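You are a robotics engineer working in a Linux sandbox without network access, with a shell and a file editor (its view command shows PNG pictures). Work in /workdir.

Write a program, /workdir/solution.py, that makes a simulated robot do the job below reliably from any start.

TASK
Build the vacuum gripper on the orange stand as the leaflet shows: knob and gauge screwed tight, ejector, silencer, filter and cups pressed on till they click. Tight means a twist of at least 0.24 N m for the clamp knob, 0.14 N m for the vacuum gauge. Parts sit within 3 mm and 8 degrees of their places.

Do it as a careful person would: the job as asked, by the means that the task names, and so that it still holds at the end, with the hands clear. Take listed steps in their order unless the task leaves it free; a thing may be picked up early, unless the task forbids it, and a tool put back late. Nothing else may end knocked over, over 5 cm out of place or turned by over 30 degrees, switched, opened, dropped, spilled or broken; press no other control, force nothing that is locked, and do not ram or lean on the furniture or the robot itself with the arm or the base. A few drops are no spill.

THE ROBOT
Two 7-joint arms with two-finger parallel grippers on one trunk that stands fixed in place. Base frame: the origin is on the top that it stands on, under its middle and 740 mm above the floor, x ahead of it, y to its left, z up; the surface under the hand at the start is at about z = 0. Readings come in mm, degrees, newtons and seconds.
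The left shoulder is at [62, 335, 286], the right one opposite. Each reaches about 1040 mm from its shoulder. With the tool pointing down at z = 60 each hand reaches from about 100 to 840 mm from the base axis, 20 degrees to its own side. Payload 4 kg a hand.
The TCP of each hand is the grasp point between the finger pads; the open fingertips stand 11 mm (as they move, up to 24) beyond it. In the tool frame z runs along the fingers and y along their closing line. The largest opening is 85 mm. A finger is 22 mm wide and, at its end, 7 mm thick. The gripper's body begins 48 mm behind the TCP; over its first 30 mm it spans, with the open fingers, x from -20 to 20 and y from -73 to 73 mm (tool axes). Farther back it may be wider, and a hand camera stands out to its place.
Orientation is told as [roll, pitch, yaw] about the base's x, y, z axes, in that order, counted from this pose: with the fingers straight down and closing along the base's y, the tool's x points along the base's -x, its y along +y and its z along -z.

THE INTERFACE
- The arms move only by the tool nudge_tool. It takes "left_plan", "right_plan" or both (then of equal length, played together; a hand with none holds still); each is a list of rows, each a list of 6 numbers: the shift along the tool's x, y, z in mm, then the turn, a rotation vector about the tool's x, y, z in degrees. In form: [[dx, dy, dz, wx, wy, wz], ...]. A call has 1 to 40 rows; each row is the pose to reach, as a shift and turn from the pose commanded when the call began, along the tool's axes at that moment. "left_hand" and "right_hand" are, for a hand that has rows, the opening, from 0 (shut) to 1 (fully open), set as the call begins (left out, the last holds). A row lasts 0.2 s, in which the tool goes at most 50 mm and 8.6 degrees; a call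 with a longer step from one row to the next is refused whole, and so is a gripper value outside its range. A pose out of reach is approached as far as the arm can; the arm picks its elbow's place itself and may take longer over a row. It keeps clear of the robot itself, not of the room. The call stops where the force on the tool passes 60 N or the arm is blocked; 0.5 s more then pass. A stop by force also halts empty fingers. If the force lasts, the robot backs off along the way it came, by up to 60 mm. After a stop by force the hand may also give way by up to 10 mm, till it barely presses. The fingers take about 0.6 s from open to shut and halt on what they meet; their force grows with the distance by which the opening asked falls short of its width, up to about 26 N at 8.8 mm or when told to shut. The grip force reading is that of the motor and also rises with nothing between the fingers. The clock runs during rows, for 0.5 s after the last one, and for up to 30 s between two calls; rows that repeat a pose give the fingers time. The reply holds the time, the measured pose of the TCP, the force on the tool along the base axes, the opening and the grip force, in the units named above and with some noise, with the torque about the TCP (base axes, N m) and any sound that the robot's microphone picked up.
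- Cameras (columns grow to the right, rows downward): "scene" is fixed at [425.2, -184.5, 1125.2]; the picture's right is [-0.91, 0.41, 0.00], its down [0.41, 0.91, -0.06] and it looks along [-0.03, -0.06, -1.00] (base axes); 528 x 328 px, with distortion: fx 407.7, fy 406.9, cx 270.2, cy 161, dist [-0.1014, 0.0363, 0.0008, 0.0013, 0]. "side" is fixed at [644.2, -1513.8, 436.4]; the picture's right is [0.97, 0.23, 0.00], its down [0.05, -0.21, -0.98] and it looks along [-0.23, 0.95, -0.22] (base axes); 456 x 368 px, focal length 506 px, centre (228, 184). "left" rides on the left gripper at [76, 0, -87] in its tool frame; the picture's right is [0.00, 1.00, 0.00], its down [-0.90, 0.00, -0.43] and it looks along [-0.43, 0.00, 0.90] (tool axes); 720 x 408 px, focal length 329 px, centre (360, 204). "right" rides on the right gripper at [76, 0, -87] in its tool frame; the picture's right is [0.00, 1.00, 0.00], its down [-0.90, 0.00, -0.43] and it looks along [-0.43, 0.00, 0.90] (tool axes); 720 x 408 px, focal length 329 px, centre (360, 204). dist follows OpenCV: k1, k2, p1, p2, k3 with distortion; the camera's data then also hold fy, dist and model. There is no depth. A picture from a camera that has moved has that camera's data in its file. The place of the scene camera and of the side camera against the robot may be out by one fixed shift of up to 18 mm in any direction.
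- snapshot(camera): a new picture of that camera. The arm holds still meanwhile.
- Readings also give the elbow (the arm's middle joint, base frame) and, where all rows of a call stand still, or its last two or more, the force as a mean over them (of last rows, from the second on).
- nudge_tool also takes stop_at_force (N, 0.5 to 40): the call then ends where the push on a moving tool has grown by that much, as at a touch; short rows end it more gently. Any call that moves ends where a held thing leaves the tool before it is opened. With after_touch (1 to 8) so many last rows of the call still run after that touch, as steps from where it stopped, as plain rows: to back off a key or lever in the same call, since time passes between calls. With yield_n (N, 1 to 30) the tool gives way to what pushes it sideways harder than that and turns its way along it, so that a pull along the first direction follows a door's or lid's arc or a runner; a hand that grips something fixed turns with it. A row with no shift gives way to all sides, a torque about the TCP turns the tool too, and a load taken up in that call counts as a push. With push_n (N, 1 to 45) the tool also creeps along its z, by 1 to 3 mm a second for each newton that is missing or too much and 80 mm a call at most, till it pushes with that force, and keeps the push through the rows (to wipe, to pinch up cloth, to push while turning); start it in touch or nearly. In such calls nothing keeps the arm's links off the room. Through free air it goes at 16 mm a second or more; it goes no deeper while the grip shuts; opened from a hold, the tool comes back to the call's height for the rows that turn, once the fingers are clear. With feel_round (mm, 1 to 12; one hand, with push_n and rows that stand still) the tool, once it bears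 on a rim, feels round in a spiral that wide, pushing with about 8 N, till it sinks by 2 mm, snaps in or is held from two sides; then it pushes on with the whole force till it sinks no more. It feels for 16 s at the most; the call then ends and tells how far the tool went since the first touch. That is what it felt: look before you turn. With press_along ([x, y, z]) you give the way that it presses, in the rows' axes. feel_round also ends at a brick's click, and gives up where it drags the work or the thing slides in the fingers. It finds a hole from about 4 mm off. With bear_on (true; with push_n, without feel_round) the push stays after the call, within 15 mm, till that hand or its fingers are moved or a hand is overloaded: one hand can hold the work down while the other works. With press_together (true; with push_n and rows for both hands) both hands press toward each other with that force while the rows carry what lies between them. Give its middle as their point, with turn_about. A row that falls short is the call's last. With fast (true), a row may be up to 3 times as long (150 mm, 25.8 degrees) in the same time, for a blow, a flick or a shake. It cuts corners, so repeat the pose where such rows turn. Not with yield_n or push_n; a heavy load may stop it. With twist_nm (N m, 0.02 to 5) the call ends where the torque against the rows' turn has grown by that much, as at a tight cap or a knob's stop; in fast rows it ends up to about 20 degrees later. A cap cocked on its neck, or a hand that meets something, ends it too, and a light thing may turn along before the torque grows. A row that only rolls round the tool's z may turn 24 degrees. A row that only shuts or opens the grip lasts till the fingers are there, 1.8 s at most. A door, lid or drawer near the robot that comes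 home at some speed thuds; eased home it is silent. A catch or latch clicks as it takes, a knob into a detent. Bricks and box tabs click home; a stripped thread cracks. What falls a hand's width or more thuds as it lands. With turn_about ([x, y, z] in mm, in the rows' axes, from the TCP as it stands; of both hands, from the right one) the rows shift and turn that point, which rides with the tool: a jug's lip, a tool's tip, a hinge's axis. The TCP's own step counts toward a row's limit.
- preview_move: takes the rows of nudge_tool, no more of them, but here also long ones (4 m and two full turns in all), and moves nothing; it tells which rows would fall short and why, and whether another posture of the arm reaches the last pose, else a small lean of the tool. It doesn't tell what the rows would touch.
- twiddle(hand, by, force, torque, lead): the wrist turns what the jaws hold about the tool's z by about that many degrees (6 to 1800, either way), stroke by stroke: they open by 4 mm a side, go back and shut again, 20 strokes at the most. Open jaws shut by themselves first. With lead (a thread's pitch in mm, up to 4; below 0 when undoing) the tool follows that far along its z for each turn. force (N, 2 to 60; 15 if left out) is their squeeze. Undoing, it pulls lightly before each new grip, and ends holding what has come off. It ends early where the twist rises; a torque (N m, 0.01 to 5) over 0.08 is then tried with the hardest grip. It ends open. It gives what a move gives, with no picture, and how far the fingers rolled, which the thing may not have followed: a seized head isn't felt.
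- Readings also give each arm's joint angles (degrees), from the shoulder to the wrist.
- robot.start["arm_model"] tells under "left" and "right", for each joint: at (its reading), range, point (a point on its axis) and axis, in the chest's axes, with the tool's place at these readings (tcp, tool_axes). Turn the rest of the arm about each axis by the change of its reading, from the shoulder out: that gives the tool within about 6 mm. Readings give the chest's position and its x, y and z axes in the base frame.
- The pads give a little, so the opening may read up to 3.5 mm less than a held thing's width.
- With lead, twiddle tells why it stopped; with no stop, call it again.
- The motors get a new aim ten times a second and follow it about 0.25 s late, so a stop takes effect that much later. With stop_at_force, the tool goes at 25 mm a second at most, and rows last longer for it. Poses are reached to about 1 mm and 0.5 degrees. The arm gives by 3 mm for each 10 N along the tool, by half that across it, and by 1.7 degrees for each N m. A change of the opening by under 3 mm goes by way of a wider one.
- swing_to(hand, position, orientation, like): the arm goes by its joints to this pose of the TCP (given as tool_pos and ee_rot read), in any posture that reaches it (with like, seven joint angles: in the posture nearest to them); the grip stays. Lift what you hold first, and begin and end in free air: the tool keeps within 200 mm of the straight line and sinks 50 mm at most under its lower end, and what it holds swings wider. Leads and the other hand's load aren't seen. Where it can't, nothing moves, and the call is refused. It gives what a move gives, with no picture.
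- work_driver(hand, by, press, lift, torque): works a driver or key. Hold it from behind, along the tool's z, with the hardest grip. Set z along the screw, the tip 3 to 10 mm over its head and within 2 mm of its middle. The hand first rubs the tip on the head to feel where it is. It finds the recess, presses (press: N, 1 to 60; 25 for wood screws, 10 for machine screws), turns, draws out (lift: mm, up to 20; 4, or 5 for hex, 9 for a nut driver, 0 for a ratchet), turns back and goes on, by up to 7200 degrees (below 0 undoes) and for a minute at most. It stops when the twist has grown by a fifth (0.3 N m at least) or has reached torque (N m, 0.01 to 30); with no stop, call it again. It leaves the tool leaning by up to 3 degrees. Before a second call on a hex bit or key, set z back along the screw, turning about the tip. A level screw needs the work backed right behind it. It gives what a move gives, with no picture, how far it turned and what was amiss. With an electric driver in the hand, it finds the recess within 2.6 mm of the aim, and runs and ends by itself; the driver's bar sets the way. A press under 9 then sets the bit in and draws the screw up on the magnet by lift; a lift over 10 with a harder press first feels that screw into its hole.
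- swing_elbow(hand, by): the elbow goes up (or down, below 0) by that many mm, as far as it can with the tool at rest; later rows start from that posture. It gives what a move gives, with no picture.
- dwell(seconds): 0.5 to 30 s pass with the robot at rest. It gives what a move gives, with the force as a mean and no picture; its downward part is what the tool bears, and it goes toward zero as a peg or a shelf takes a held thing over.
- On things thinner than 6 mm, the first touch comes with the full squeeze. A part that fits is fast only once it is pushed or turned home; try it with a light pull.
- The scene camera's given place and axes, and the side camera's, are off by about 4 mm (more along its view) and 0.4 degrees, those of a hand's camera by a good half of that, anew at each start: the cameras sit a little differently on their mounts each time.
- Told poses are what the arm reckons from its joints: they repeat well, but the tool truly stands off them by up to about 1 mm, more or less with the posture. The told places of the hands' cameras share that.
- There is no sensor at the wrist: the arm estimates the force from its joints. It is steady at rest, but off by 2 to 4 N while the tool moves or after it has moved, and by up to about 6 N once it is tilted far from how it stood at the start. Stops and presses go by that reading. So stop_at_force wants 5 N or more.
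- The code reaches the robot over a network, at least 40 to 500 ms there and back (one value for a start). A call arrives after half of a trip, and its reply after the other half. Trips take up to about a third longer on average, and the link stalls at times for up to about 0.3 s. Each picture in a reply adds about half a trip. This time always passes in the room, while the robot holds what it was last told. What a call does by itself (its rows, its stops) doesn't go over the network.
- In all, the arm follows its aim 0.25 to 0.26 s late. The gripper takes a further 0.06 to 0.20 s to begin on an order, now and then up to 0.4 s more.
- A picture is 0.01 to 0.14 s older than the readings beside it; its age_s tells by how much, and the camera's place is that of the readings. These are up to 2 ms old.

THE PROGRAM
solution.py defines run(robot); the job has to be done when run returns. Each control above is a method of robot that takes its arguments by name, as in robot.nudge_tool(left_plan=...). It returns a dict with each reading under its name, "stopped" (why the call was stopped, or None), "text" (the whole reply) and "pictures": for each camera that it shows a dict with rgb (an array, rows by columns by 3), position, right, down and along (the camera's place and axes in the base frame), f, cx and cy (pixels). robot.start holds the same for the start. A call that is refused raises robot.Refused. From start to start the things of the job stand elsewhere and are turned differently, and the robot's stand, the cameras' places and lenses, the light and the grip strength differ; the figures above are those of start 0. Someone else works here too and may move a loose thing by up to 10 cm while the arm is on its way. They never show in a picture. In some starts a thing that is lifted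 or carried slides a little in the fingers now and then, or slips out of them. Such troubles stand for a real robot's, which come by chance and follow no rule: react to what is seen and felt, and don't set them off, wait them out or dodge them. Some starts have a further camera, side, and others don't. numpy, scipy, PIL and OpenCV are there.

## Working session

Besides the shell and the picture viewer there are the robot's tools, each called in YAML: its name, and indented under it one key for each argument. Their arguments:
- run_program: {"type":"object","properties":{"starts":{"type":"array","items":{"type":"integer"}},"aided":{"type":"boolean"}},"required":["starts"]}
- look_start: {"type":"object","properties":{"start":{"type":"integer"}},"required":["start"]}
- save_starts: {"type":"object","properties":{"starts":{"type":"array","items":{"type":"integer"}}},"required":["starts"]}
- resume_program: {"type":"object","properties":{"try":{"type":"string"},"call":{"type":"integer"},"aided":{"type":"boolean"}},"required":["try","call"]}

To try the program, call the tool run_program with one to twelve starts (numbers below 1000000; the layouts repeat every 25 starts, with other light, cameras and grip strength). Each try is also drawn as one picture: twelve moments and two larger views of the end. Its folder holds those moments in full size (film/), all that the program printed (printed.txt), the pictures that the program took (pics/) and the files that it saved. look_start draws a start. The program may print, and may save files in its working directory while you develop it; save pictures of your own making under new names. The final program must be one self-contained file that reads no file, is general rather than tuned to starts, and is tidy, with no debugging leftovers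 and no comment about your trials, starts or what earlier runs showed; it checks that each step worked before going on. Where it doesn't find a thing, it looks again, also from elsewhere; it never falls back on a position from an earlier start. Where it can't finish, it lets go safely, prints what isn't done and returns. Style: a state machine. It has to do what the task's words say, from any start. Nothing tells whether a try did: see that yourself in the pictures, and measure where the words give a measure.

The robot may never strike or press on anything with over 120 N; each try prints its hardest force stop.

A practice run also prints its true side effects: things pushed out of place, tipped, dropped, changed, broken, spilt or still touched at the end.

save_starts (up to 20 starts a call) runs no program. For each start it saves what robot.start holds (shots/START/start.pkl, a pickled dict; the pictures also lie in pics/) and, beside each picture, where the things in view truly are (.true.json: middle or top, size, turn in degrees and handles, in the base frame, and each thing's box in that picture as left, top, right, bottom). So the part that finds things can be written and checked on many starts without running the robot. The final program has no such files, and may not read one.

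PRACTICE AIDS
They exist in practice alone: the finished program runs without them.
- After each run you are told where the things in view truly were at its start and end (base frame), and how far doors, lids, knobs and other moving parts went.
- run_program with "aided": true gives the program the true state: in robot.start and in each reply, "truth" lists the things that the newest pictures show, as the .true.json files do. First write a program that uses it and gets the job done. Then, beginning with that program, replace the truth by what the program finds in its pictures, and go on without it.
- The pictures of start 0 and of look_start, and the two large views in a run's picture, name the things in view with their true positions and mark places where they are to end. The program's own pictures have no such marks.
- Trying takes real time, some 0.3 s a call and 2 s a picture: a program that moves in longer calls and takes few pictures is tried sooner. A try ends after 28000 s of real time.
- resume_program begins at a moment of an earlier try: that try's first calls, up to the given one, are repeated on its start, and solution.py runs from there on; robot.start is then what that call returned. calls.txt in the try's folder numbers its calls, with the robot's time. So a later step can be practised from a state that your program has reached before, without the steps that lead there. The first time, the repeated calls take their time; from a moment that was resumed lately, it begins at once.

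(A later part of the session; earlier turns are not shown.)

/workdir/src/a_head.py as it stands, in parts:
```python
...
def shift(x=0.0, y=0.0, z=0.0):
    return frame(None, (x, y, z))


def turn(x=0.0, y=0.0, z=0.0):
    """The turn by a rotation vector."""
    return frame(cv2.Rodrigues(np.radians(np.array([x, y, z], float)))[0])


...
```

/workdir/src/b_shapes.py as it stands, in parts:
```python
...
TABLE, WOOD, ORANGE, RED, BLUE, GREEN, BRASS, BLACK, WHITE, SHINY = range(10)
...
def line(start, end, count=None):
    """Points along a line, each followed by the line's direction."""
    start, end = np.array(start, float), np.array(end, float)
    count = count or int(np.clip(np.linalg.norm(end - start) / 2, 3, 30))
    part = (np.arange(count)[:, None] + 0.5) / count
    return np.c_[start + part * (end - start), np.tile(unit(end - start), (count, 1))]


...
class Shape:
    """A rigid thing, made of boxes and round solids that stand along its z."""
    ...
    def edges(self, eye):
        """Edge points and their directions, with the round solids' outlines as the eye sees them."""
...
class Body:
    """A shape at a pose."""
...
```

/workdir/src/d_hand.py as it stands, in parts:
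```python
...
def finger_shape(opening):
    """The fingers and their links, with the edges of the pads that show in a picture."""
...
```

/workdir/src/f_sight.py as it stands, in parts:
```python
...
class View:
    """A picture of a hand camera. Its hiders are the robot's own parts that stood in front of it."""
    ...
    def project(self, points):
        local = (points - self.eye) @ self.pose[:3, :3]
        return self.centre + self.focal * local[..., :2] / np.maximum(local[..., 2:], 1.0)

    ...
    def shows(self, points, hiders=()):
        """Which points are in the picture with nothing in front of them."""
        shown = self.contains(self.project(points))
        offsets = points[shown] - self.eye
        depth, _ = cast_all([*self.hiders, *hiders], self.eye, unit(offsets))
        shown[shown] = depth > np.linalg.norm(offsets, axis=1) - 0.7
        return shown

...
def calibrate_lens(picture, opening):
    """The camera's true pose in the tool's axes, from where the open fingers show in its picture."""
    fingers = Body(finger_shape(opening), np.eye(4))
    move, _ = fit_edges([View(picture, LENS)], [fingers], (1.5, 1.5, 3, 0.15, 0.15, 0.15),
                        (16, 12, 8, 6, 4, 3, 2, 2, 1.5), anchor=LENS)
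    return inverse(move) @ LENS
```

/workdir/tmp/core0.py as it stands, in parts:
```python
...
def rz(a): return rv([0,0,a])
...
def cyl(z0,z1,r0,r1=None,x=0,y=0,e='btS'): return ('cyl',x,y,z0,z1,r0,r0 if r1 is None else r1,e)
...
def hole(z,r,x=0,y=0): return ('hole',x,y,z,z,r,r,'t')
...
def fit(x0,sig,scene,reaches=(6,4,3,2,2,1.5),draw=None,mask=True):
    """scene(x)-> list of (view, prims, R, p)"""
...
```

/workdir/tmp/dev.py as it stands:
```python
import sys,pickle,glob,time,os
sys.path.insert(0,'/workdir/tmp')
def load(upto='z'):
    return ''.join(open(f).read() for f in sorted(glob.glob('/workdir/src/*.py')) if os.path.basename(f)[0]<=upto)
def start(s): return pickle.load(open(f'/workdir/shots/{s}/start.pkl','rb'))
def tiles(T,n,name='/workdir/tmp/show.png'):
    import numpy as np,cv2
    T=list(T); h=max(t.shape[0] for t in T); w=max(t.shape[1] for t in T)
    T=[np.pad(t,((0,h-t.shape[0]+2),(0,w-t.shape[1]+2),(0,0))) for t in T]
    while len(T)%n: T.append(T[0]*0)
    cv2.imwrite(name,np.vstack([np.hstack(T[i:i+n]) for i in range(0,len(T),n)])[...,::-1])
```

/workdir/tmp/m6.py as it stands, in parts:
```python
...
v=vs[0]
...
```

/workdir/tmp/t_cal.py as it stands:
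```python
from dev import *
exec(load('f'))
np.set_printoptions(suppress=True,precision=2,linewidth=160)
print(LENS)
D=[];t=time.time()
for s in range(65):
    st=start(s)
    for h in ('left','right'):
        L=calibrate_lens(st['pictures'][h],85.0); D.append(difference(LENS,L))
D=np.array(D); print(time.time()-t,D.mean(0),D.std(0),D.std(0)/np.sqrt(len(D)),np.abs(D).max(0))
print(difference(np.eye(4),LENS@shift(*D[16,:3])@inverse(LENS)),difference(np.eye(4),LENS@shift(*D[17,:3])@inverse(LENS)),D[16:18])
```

```bash
cd /workdir; cat >> tmp/dev.py <<'EOF'
def overlay(g,view,bodies,hiders=(),size=500,pad=8,box=None):
    import numpy as np,cv2
    P=[]
    for b in bodies:
        e=b.shape.edges(g['carry'](g['inverse'](b.pose),view.eye)); P.append(g['carry'](b.pose,e[:,:3]))
    P=np.vstack(P); P=P[view.shows(P,[*bodies,*hiders])]; uv=view.project(P)
    if len(uv)==0: return np.zeros((10,10,3),np.uint8)
    lo=np.maximum(uv.min(0).astype(int)-pad,0); hi=uv.max(0).astype(int)+pad+1
    if box: lo,hi=np.array(box[:2]),np.array(box[2:])
    im=view.rgb[lo[1]:hi[1],lo[0]:hi[0]]; k=size/max(im.shape[:2])
    im=cv2.resize(im,None,fx=k,fy=k,interpolation=cv2.INTER_CUBIC)
    for a in (uv-lo+.5)*k-.5: cv2.circle(im,tuple(np.round(a).astype(int)),1,(0,255,255),-1)
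    return im
EOF
cat > tmp/t_cal2.py <<'EOF'
from dev import *
exec(load('f'))
T=[]
st=start(8)
for h in ('left','right'):
    L=calibrate_lens(st['pictures'][h],85.0); v=View(st['pictures'][h],L); v.rgb=np.clip(v.rgb*2.0,0,255).astype(np.uint8)
    for box in ((140,240,260,400),(460,240,580,400)): T.append(overlay(globals(),v,[Body(finger_shape(85),np.eye(4))],size=600,box=box))
tiles(T,4)
EOF
python3 tmp/t_cal2.py; cat tmp/m6.py | head -60
```

```text
import sys; sys.path.insert(0,'tmp')
from core0 import *
a=math.radians(25.48)
Rn=np.array([[0,-math.cos(a),-math.sin(a)],[1,0,0],[0,-math.sin(a),math.cos(a)]])
he=[0.89+.3,0.37,1.21,0.05,0.15,0]
pics=[pickle.load(open(f'runs/004_start8/{n}.pkl','rb')) for n in('frameA','frameB','frameC')]
pics+=[l['pic'] for l in pickle.load(open('runs/006_start8/log.pkl','rb')) if l['name'] in('lrot-45','lrot-90','lrot-135')]
vs=[mkview(p,np.array([p['right'],p['down'],p['along']]).T@Rn.T,he) for p in pics]
v=vs[0]
for n,uv,z in (('hole',(360,607-408),10),('pin',(354,633-408),10),('g',(451,627-408),19),('e',(284,599-408),19),('f',(212,587-408),19),('stem',(174,516-408),58),('stem',(566,586-408),58),('c',(195,474-408),10),('c',(241,482-408),10),('c',(240,547-408),10)):
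    print(n,((v.onz(np.array(uv),z)-[166,146,0])@rz(40)).round(1))
par=dict(X=166,Y=146,yaw=40,t=10,hw=25,cx=88,cw=13,cl=61,sx=88,sy=48,sr=4,sh=58,xg=55,rg=4.5,hg=19,xe=-46,re=4.5,he=19,xf=-88,rf=3.2,hf=19,yp=-19,r1=4.3,r2=3.4)
def mk(X,Y,yaw,t,hw,cx,cw,cl,sx,sy,sr,sh,xg,rg,hg,xe,re,he,xf,rf,hf,yp,r1,r2):
    pr=[box(0,t,cx-cw,hw,e='t'),box(0,t,cw,cl,x=cx,e='t'),box(0,t,cw,cl,x=-cx,e='t'),hole(t,r1),hole(t,r2,y=yp)]
    for i in(1,-1):
        for j in (1,-1): pr+=[cyl(t,sh-1,sr,x=i*sx,y=j*sy,e='bS'),cyl(sh-1,sh,sr,sr-1,x=i*sx,y=j*sy,e='t')]
    for x,r,h in((xg,rg,hg),(xe,re,he),(xf,rf,hf)): pr+=[cyl(t,h-1,r,x=x,e='bS'),cyl(h-1,h,r,r-1,x=x,e='t')]
    return pr,rz(yaw),np.array([X,Y,0])
k=len(par)
def scene(x):
    pr,R,p=mk(*x[:k])
    return [(v,pr,R,p+x[k+3*i:k+3*i+3]) for i,v in enumerate(vs)]
if len(sys.argv)>1:
    par.update(eval(sys.argv[1]))
    dr=[780]
    x,s,e=fit(list(par.values())+[0]*3*len(vs),[3,3,3,.01]+[3]*(k-4)+[.4]*3*len(vs),scene,reaches=(8,6,5,4,3,2,2,1.5),draw=dr)
    print({n:round(a,1) for n,a in zip(par,x.tolist())},e)
    tiles([dr[1][:520],dr[3][:520]],2)Traceback (most recent call last):
  File "/workdir/tmp/t_cal2.py", line 7, in <module>
    for box in ((140,240,260,400),(460,240,580,400)): T.append(overlay(globals(),v,[Body(finger_shape(85),np.eye(4))],size=600,box=box))
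                                                                                         ~~~~~~~~~~~~^^^^
  File "<string>", line 274, in finger_shape
TypeError: 'tuple' object is not callable
```

View /workdir/tmp/show.png

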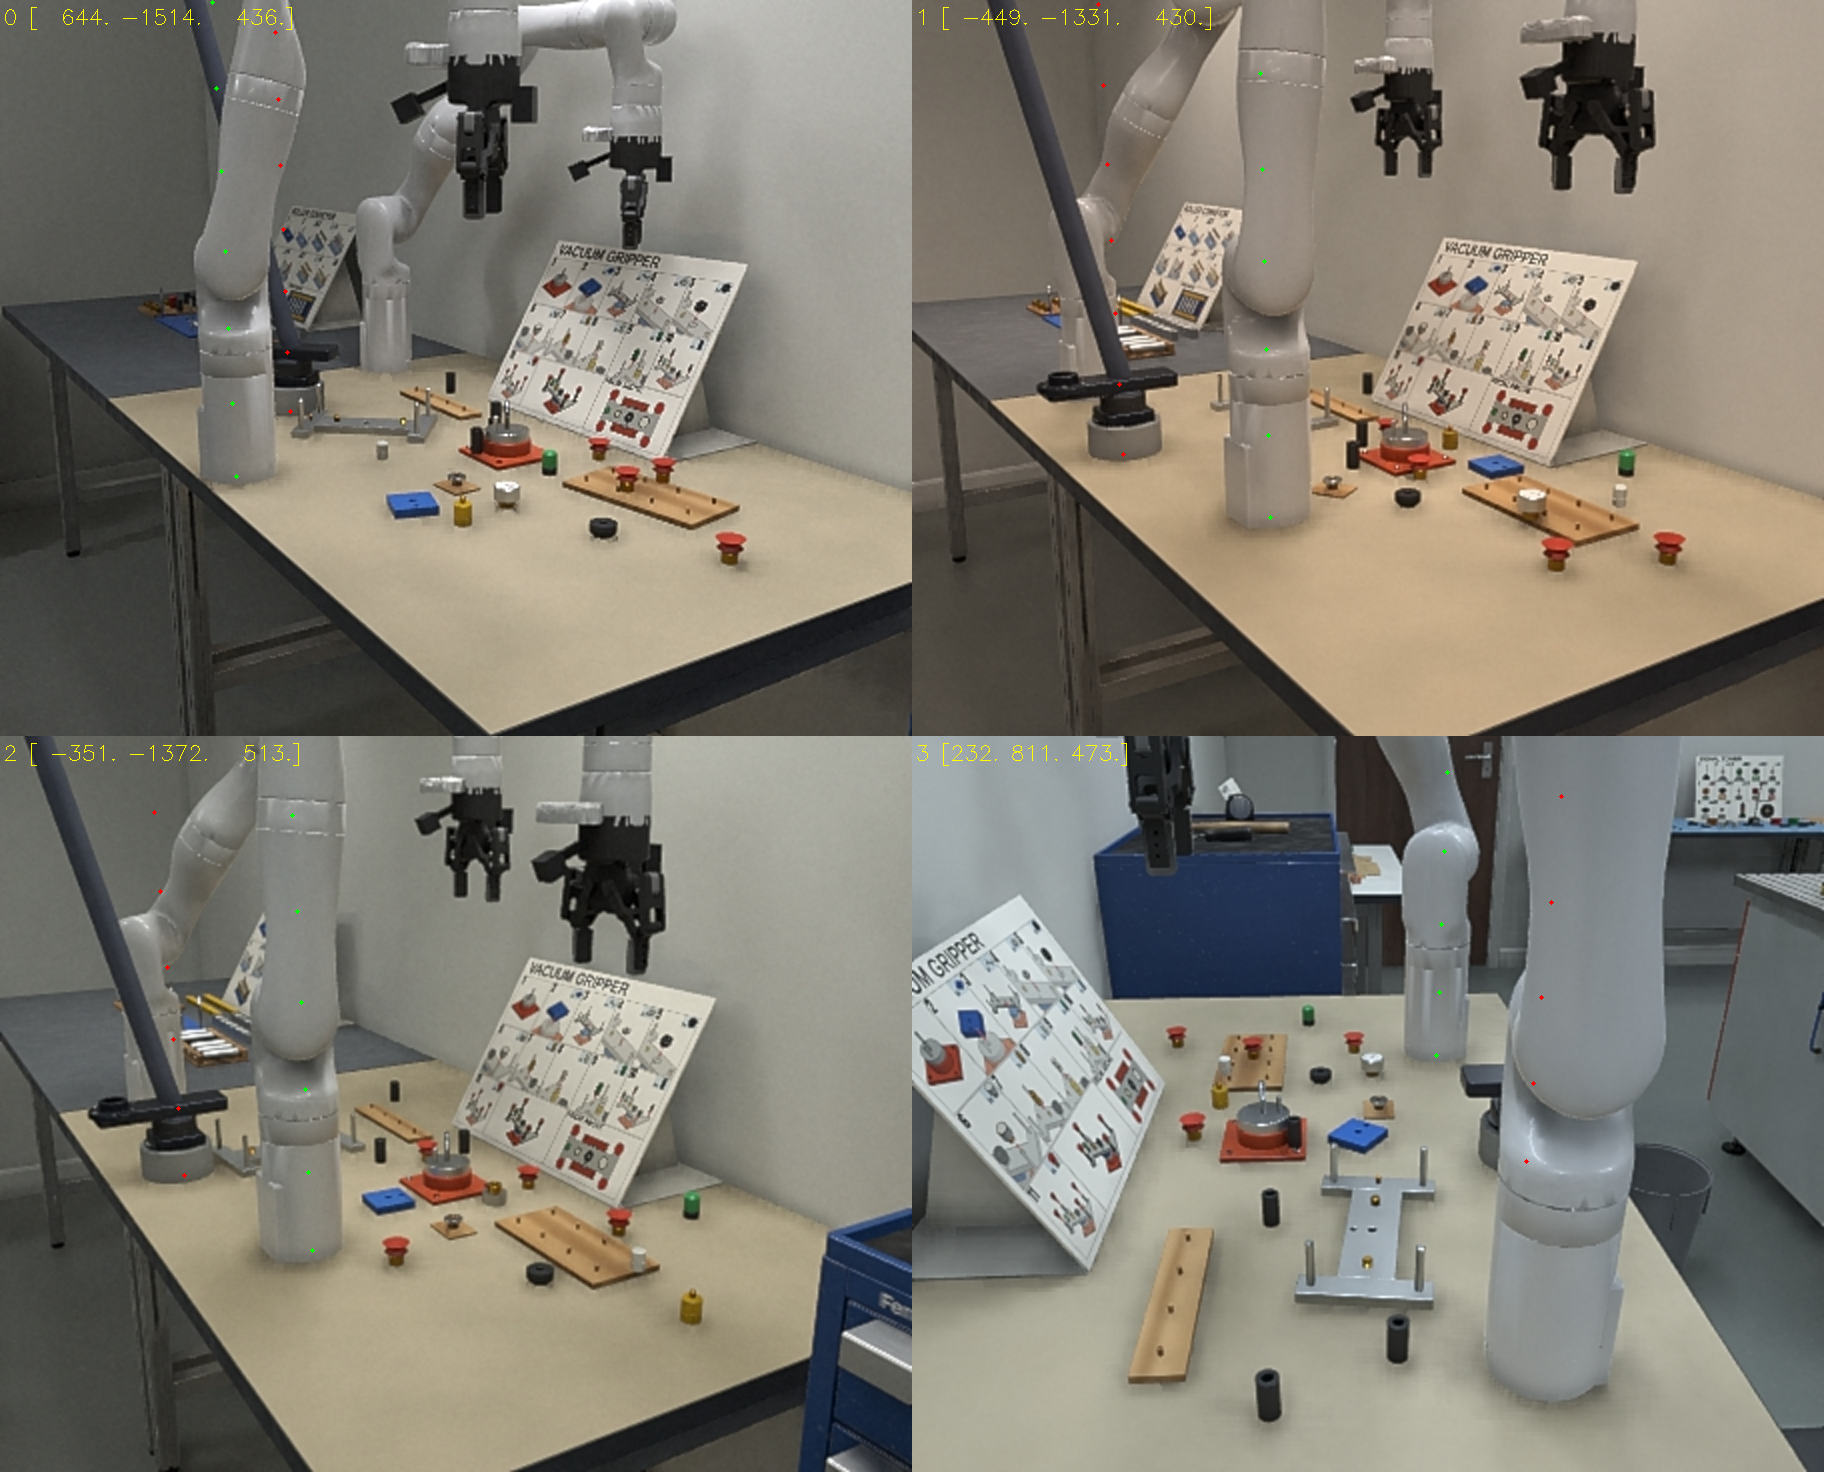

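```bash
cd /workdir; sed -i 's/for box in/for bx in/; s/box=box/box=bx/' tmp/t_cal2.py; python3 tmp/t_cal2.py
```

```text
(no output)
```

View /workdir/tmp/show.png

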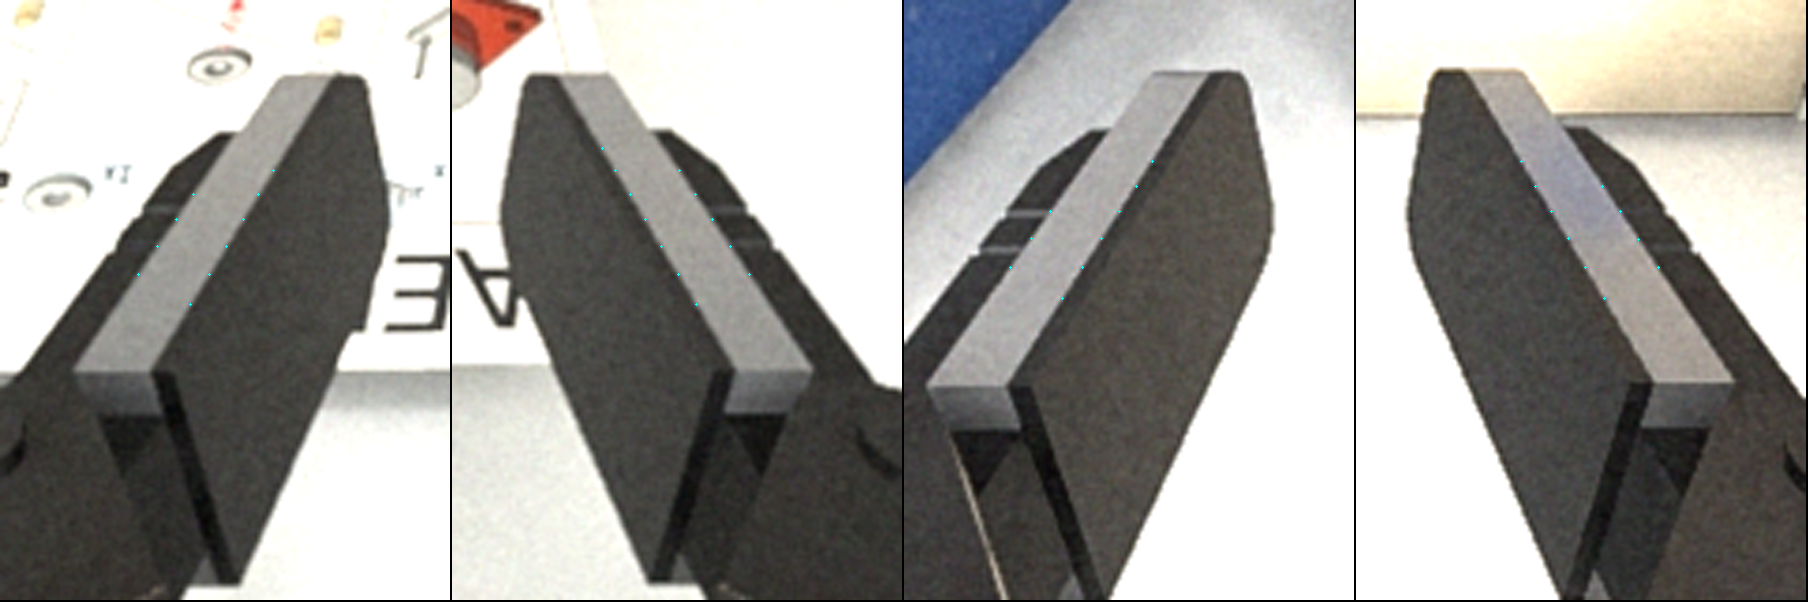

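```bash
cd /workdir; cat > src/d_hand.py <<'EOF'
# ---------------------------------------------------------------- the hand, in tool axes

FULL_OPENING = 85.0
LENS = shift(75.7, 0, -87.6) @ turn(y=-25.48) @ turn(z=90)
DOWNWARD = turn(y=180)


def tip_length(opening):
    """How far the fingertips stand beyond the TCP; the fingers swing on links."""
    return math.sqrt(56.21 ** 2 - (opening / 2 - 5.87) ** 2) - 31.93


def pad_shape(opening):
    """The two pads, with those of their edges that show in the hand's picture."""
    tip, gap = tip_length(opening), opening / 2
    solids, lines = [], []
    for side in (1, -1):
        solids.append(box(tip - 35, tip - 2, 9, 2, BLACK, y=side * (gap + 3.5), edges=""))
        for start, end, count in (((5, 0.33, 0), (-6, 0.33, 0), 12),
                                  ((-11.1, 0.33, -6), (-11.1, 0.33, -35), 20),
                                  ((10.3, 1.5, -2.3), (10.3, 6, -2.3), 12),
                                  ((11.1, 6.9, -6), (11.1, 6.9, -35), 16),
                                  ((11.1, 1.76, -6), (11.1, 1.76, -35), 16),
                                  ((11.1, 3, -37.5), (11.1, 6.3, -37.5), 10)):
            lines.append(line(*[(x, side * (gap + y), tip + z) for x, y, z in (start, end)], count))
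    return Shape(solids, lines)


def finger_shape(opening):
    """What the fingers and their links hide from the hand's camera."""
    tip, gap = tip_length(opening), opening / 2
    solids = [box(-90, tip - 55, 24, 72, BLACK)]
    for side in (1, -1):
        solids += [box(tip - 38, tip + 0.5, 11.7, 3.8, BLACK, y=side * (gap + 3.5)),
                   box(tip - 42, tip - 9, 9, 4, BLACK, y=side * (gap + 10)),
                   box(tip - 62, tip - 36, 16, 16, BLACK, y=side * (gap + 17))]
    return Shape(solids)


def hand_balls(opening):
    """Balls (x, y, z, radius) that fill the hand: fingers, links, body, camera and wrist."""
    tip, gap = tip_length(opening), opening / 2
    balls = [(0, 0, z, 46) for z in (-125, -165, -205, -245)]
    balls += [(82, 0, -100, 27), (52, 0, -112, 22), (-50, 0, -110, 26), (58, 0, -172, 30)]
    for side in (1, -1):
        balls += [(x, side * (gap + 3.7), tip - z, 3.7) for x in (-7.3, 0, 7.3) for z in (3.7, 10, 17, 24, 31)]
        balls += [(x, side * (gap + 7.5), tip - z, 6) for x in (-4, 4) for z in (15, 24, 33)]
        balls += [(x, side * (gap + 10), tip - 47, 10) for x in (-10, 10)]
        balls += [(0, side * (gap + 19), tip - 50, 14), (0, side * (0.6 * gap + 31), tip / 2 - 62, 16),
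                  (0, side * (0.2 * gap + 48), -80, 16), (0, side * 20, -70, 22), (0, side * 22, -95, 30)]
    return np.array(balls, float)


EOF
sed -i 's/fingers = Body(finger_shape(opening), np.eye(4))/pads = Body(pad_shape(opening), np.eye(4))/; s/\[View(picture, LENS)\], \[fingers\], (1.5, 1.5, 3, 0.15, 0.15, 0.15)/[View(picture, LENS)], [pads], (2.5, 2.5, 5, 0.2, 0.2, 0.2)/' src/f_sight.py; python3 tmp/t_cal.py; sed -i 's/finger_shape/pad_shape/' tmp/t_cal2.py; python3 tmp/t_cal2.py
```

```text
[[  0.    -0.9   -0.43  75.7 ]
 [  1.     0.     0.     0.  ]
 [  0.    -0.43   0.9  -87.6 ]
 [  0.     0.     0.     1.  ]]
3.019200563430786 [ 0.11 -0.18 -0.28 -0.04  0.04 -0.01] [1.33 1.29 2.73 0.08 0.06 0.11] [0.12 0.11 0.24 0.01 0.01 0.01] [5.03 3.68 7.69 0.3  0.21 0.29]
[0.67 0.53 1.32 0.   0.   0.  ] [-1.17  1.67  4.6   0.    0.    0.  ] [[ 0.53 -1.18  0.9   0.06  0.08  0.02]
 [ 1.67 -0.93  4.66 -0.25  0.02  0.11]]
```

View /workdir/tmp/show.png

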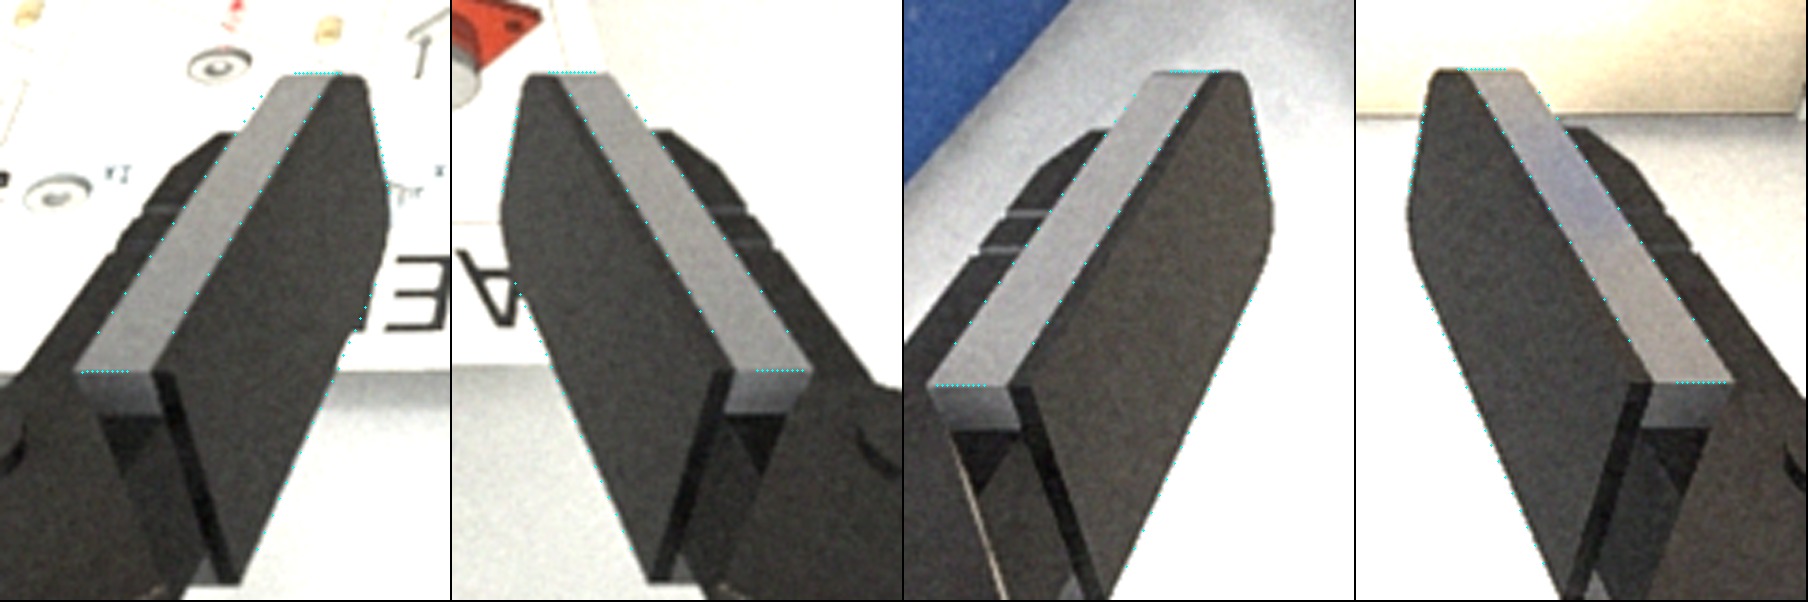

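```bash
cd /workdir; cat > tmp/m7.py <<'EOF'
from dev import *
G={}; exec(load('f'),G)
from core0 import *
st=start(8); LN={h:G['calibrate_lens'](st['pictures'][h],85.0) for h in('left','right')}
log=pickle.load(open('runs/012_start8/log.pkl','rb'))
def mv(e):
    p=e['pic']; R=np.array([p['right'],p['down'],p['along']]).T@G['LENS'][:3,:3].T
    C=G['frame'](R,e['pose'][:3,3])@LN[e['hand']]
    return View(p['rgb'],C[:3,3],C[:3,:3])
par=dict(t=12,hw=26,cx=88,cw=13,cl=61,sx=88,sy=48,sr=4,sh=58,xg=58,rg=5,hg=21,xe=-46,re=5,he=21,xf=-88,rf=3,hf=21,yp=-19,r1=4.3,r2=3.4)
def mk(t,hw,cx,cw,cl,sx,sy,sr,sh,xg,rg,hg,xe,re,he,xf,rf,hf,yp,r1,r2):
    pr=[box(0,t,cx-cw,hw,e='t'),box(0,t,cw,cl,x=cx,e='t'),box(0,t,cw,cl,x=-cx,e='t'),hole(t,r1),hole(t,r2,y=yp)]
    for i in(1,-1):
        for j in (1,-1): pr+=[cyl(t,sh-1,sr,x=i*sx,y=j*sy,e='bS'),cyl(sh-1,sh,sr,sr-1,x=i*sx,y=j*sy,e='t')]
    for x,r,h in((xg,rg,hg),(xe,re,he),(xf,rf,hf)): pr+=[cyl(t,h-1,r,x=x,e='bS'),cyl(h-1,h,r,r-1,x=x,e='t')]
    return pr
k=len(par)
idx=[3,5,7,8,10,11,26,29]; vs=[mv(log[i]) for i in idx]
x0=[[166,146,0,40]]+[[302.3,-150.3,52,-90]]*5+[[301.5,-150.5,52,-94]]*2
def scene(x):
    pr=mk(*x[:k]); q=x[k:].reshape(-1,4)
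    return [(v,pr,rz(a[3]),a[:3]) for v,a in zip(vs,q)]
if __name__=='__main__':
    dr=[600]
    x,s,e=fit(list(par.values())+list(np.ravel(x0)),[.01]+[2]*(k-1)+[1,1,.3,1]*len(vs),scene,reaches=(6,5,4,3,2,2,1.5),draw=dr)
    print({n:round(a,2) for n,a in zip(par,x.tolist())},e); print(x[k:].reshape(-1,4).round(2))
    tiles([d[:400] for d in dr[1:7]],3)
EOF
python3 tmp/m7.py
```

```text
{'t': 12.0, 'hw': 26.05, 'cx': 87.78, 'cw': 12.84, 'cl': 60.82, 'sx': 88.41, 'sy': 48.23, 'sr': 3.95, 'sh': 58.11, 'xg': 58.29, 'rg': 4.9, 'hg': 20.63, 'xe': -46.27, 're': 4.95, 'he': 21.03, 'xf': -88.45, 'rf': 2.86, 'hf': 21.0, 'yp': -19.14, 'r1': 4.69, 'r2': 3.6} 0.18609058666929212
[[ 1.6712e+02  1.4641e+02 -9.0000e-02  3.9810e+01]
 [ 3.0276e+02 -1.5040e+02  5.2420e+01 -9.0160e+01]
 [ 3.0186e+02 -1.5031e+02  5.1710e+01 -9.0320e+01]
 [ 3.0168e+02 -1.5035e+02  5.1690e+01 -9.0290e+01]
 [ 3.0186e+02 -1.5067e+02  5.1970e+01 -9.0260e+01]
 [ 3.0204e+02 -1.5072e+02  5.1790e+01 -9.0280e+01]
 [ 3.0296e+02 -1.5069e+02  5.2360e+01 -9.4190e+01]
 [ 3.0104e+02 -1.5120e+02  5.1760e+01 -9.4230e+01]]
```

View /workdir/tmp/show.png

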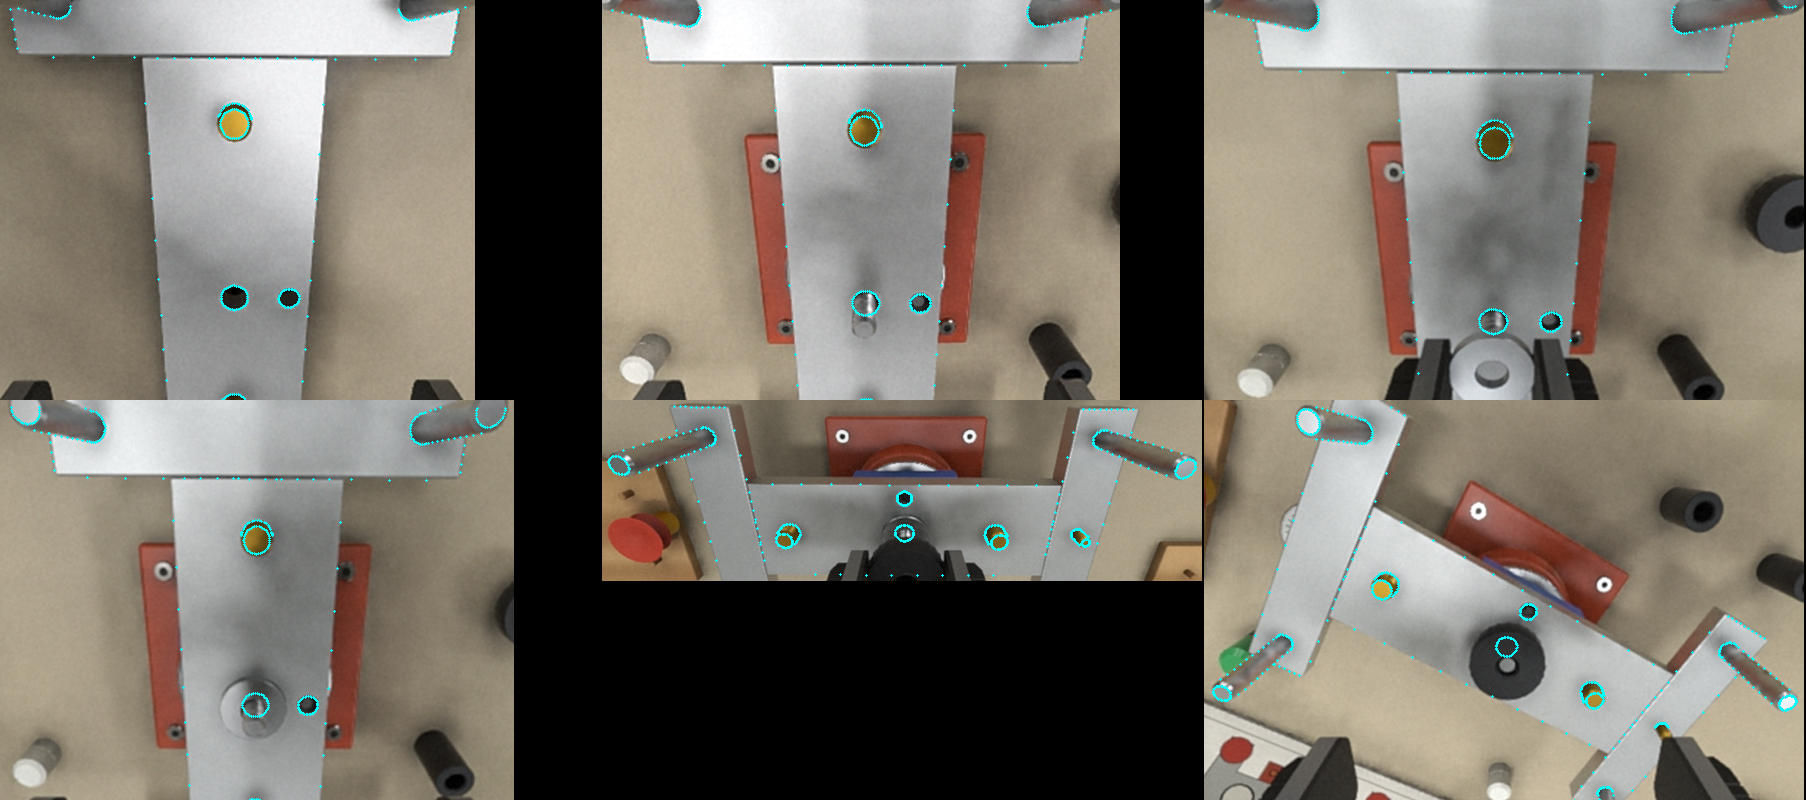

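```bash
cd /workdir; cat >> tmp/dev.py <<'EOF'
def mkview(g,pic,pos,lens,width=85.0):
    import numpy as np
    tool=g['frame'](np.array([pic['right'],pic['down'],pic['along']]).T@g['LENS'][:3,:3].T,pos)
    v=g['View'](pic,tool@lens,[g['Body'](g['finger_shape'](min(width,85)),tool)]); v.tool=tool
    return v
def ortho(v,c,half,z,res=0.5,yaw=0):
    import numpy as np,cv2
    a=np.arange(-half[0],half[0],res); b=np.arange(-half[1],half[1],res)
    X,Y=np.meshgrid(a,-b); co,si=np.cos(np.radians(yaw)),np.sin(np.radians(yaw))
    P=np.stack([c[0]+co*X-si*Y,c[1]+si*X+co*Y,0*X+z],-1)
    im=cv2.remap(v.rgb,v.project(P).astype(np.float32),None,cv2.INTER_CUBIC)
    for t in np.arange(-400,401,20):
        u=int(round((t+half[0])/res)); w=int(round((half[1]-t)/res))
        if 0<=u<im.shape[1]: im[:6,u]=255; im[-6:,u]=255; cv2.putText(im,str(t),(u-10,18),0,.33,(0,0,255),1)
        if 0<=w<im.shape[0]: im[w,:6]=255; im[w,-6:]=255; cv2.putText(im,str(t),(8,w+4),0,.33,(0,0,255),1)
    return im
EOF
cat > tmp/m8.py <<'EOF'
from dev import *
exec(load('f')); g=globals()
T=[]
for s,h in ((37,'right'),(29,'right'),(32,'left'),(44,'left')):
    st=start(s); v=mkview(g,st['pictures'][h],st[h+'_tool_pos'],calibrate_lens(st['pictures'][h],85))
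    c=np.log(v.image+4); u=c[...,0]-c[...,1]; w=c[...,2]-c[...,1]
    k=(u-w); k0=np.median(k[20:200]); 
    T.append(ortho(v,(380,st[h+'_tool_pos'][1]+(100 if h=='right' else 50)),(330,130),9,0.75,yaw=-90))
tiles(T,2)
EOF
python3 tmp/m8.py
```

```text
(no output)
```

View /workdir/tmp/show.png

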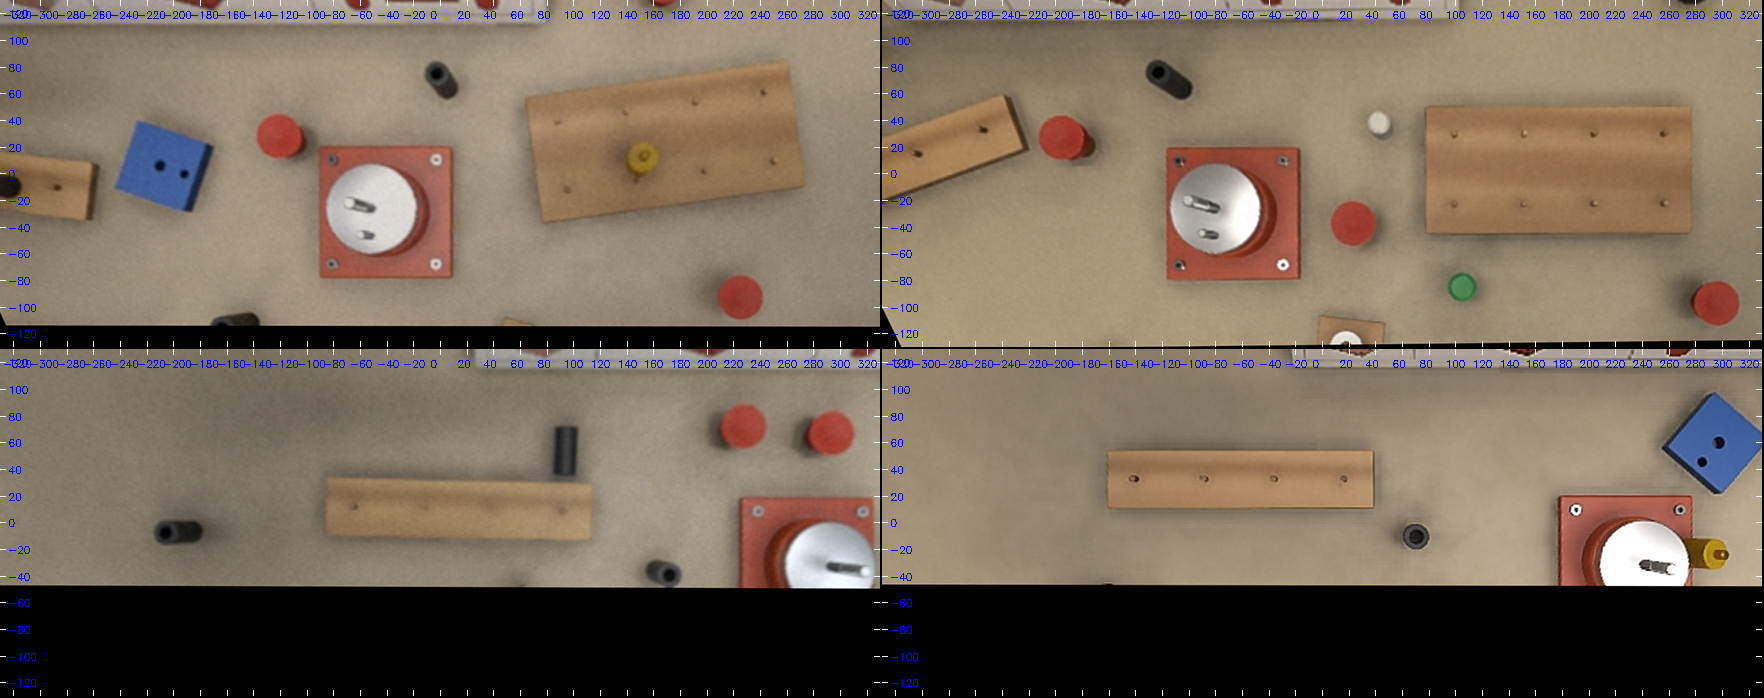

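```bash
cd /workdir; cat > tmp/m8.py <<'EOF'
from dev import *
exec(load('f')); g=globals()
st=start(8); LN={h:calibrate_lens(st['pictures'][h],85.0) for h in('left','right')}
log=pickle.load(open('runs/012_start8/log.pkl','rb'))
V=[mkview(g,e['pic'],e['pose'][:3,3],LN[e['hand']],e['width']) for e in log]
T=[ortho(V[6],(207,-283),(50,50),4,0.2,yaw=-61),ortho(V[9],(207,-283),(50,50),4,0.2,yaw=-61),ortho(V[0],(207,-283),(50,50),4,0.2,yaw=-61)]
for s,h in ((8,'left'),(8,'right'),(33,'left'),(33,'right'),(58,'left'),(58,'right')):
    st=start(s); v=mkview(g,st['pictures'][h],st[h+'_tool_pos'],calibrate_lens(st['pictures'][h],85))
    im=v.rgb.copy()
    for x,z,c in ((451.5,0,(255,0,0)),(600,265,(0,255,0)),(620,265,(0,0,255)),(644,0,(255,0,255)),(680,0,(0,255,255))):
        for y in np.linspace(-87-210,-87+210,15): cv2.circle(im,tuple(v.project(np.array([x,y,z])).round().astype(int)),2,c,-1)
    T.append(cv2.resize(im,None,fx=.85,fy=.85))
tiles(T,3)
EOF
python3 tmp/m8.py
```

```text
(no output)
```

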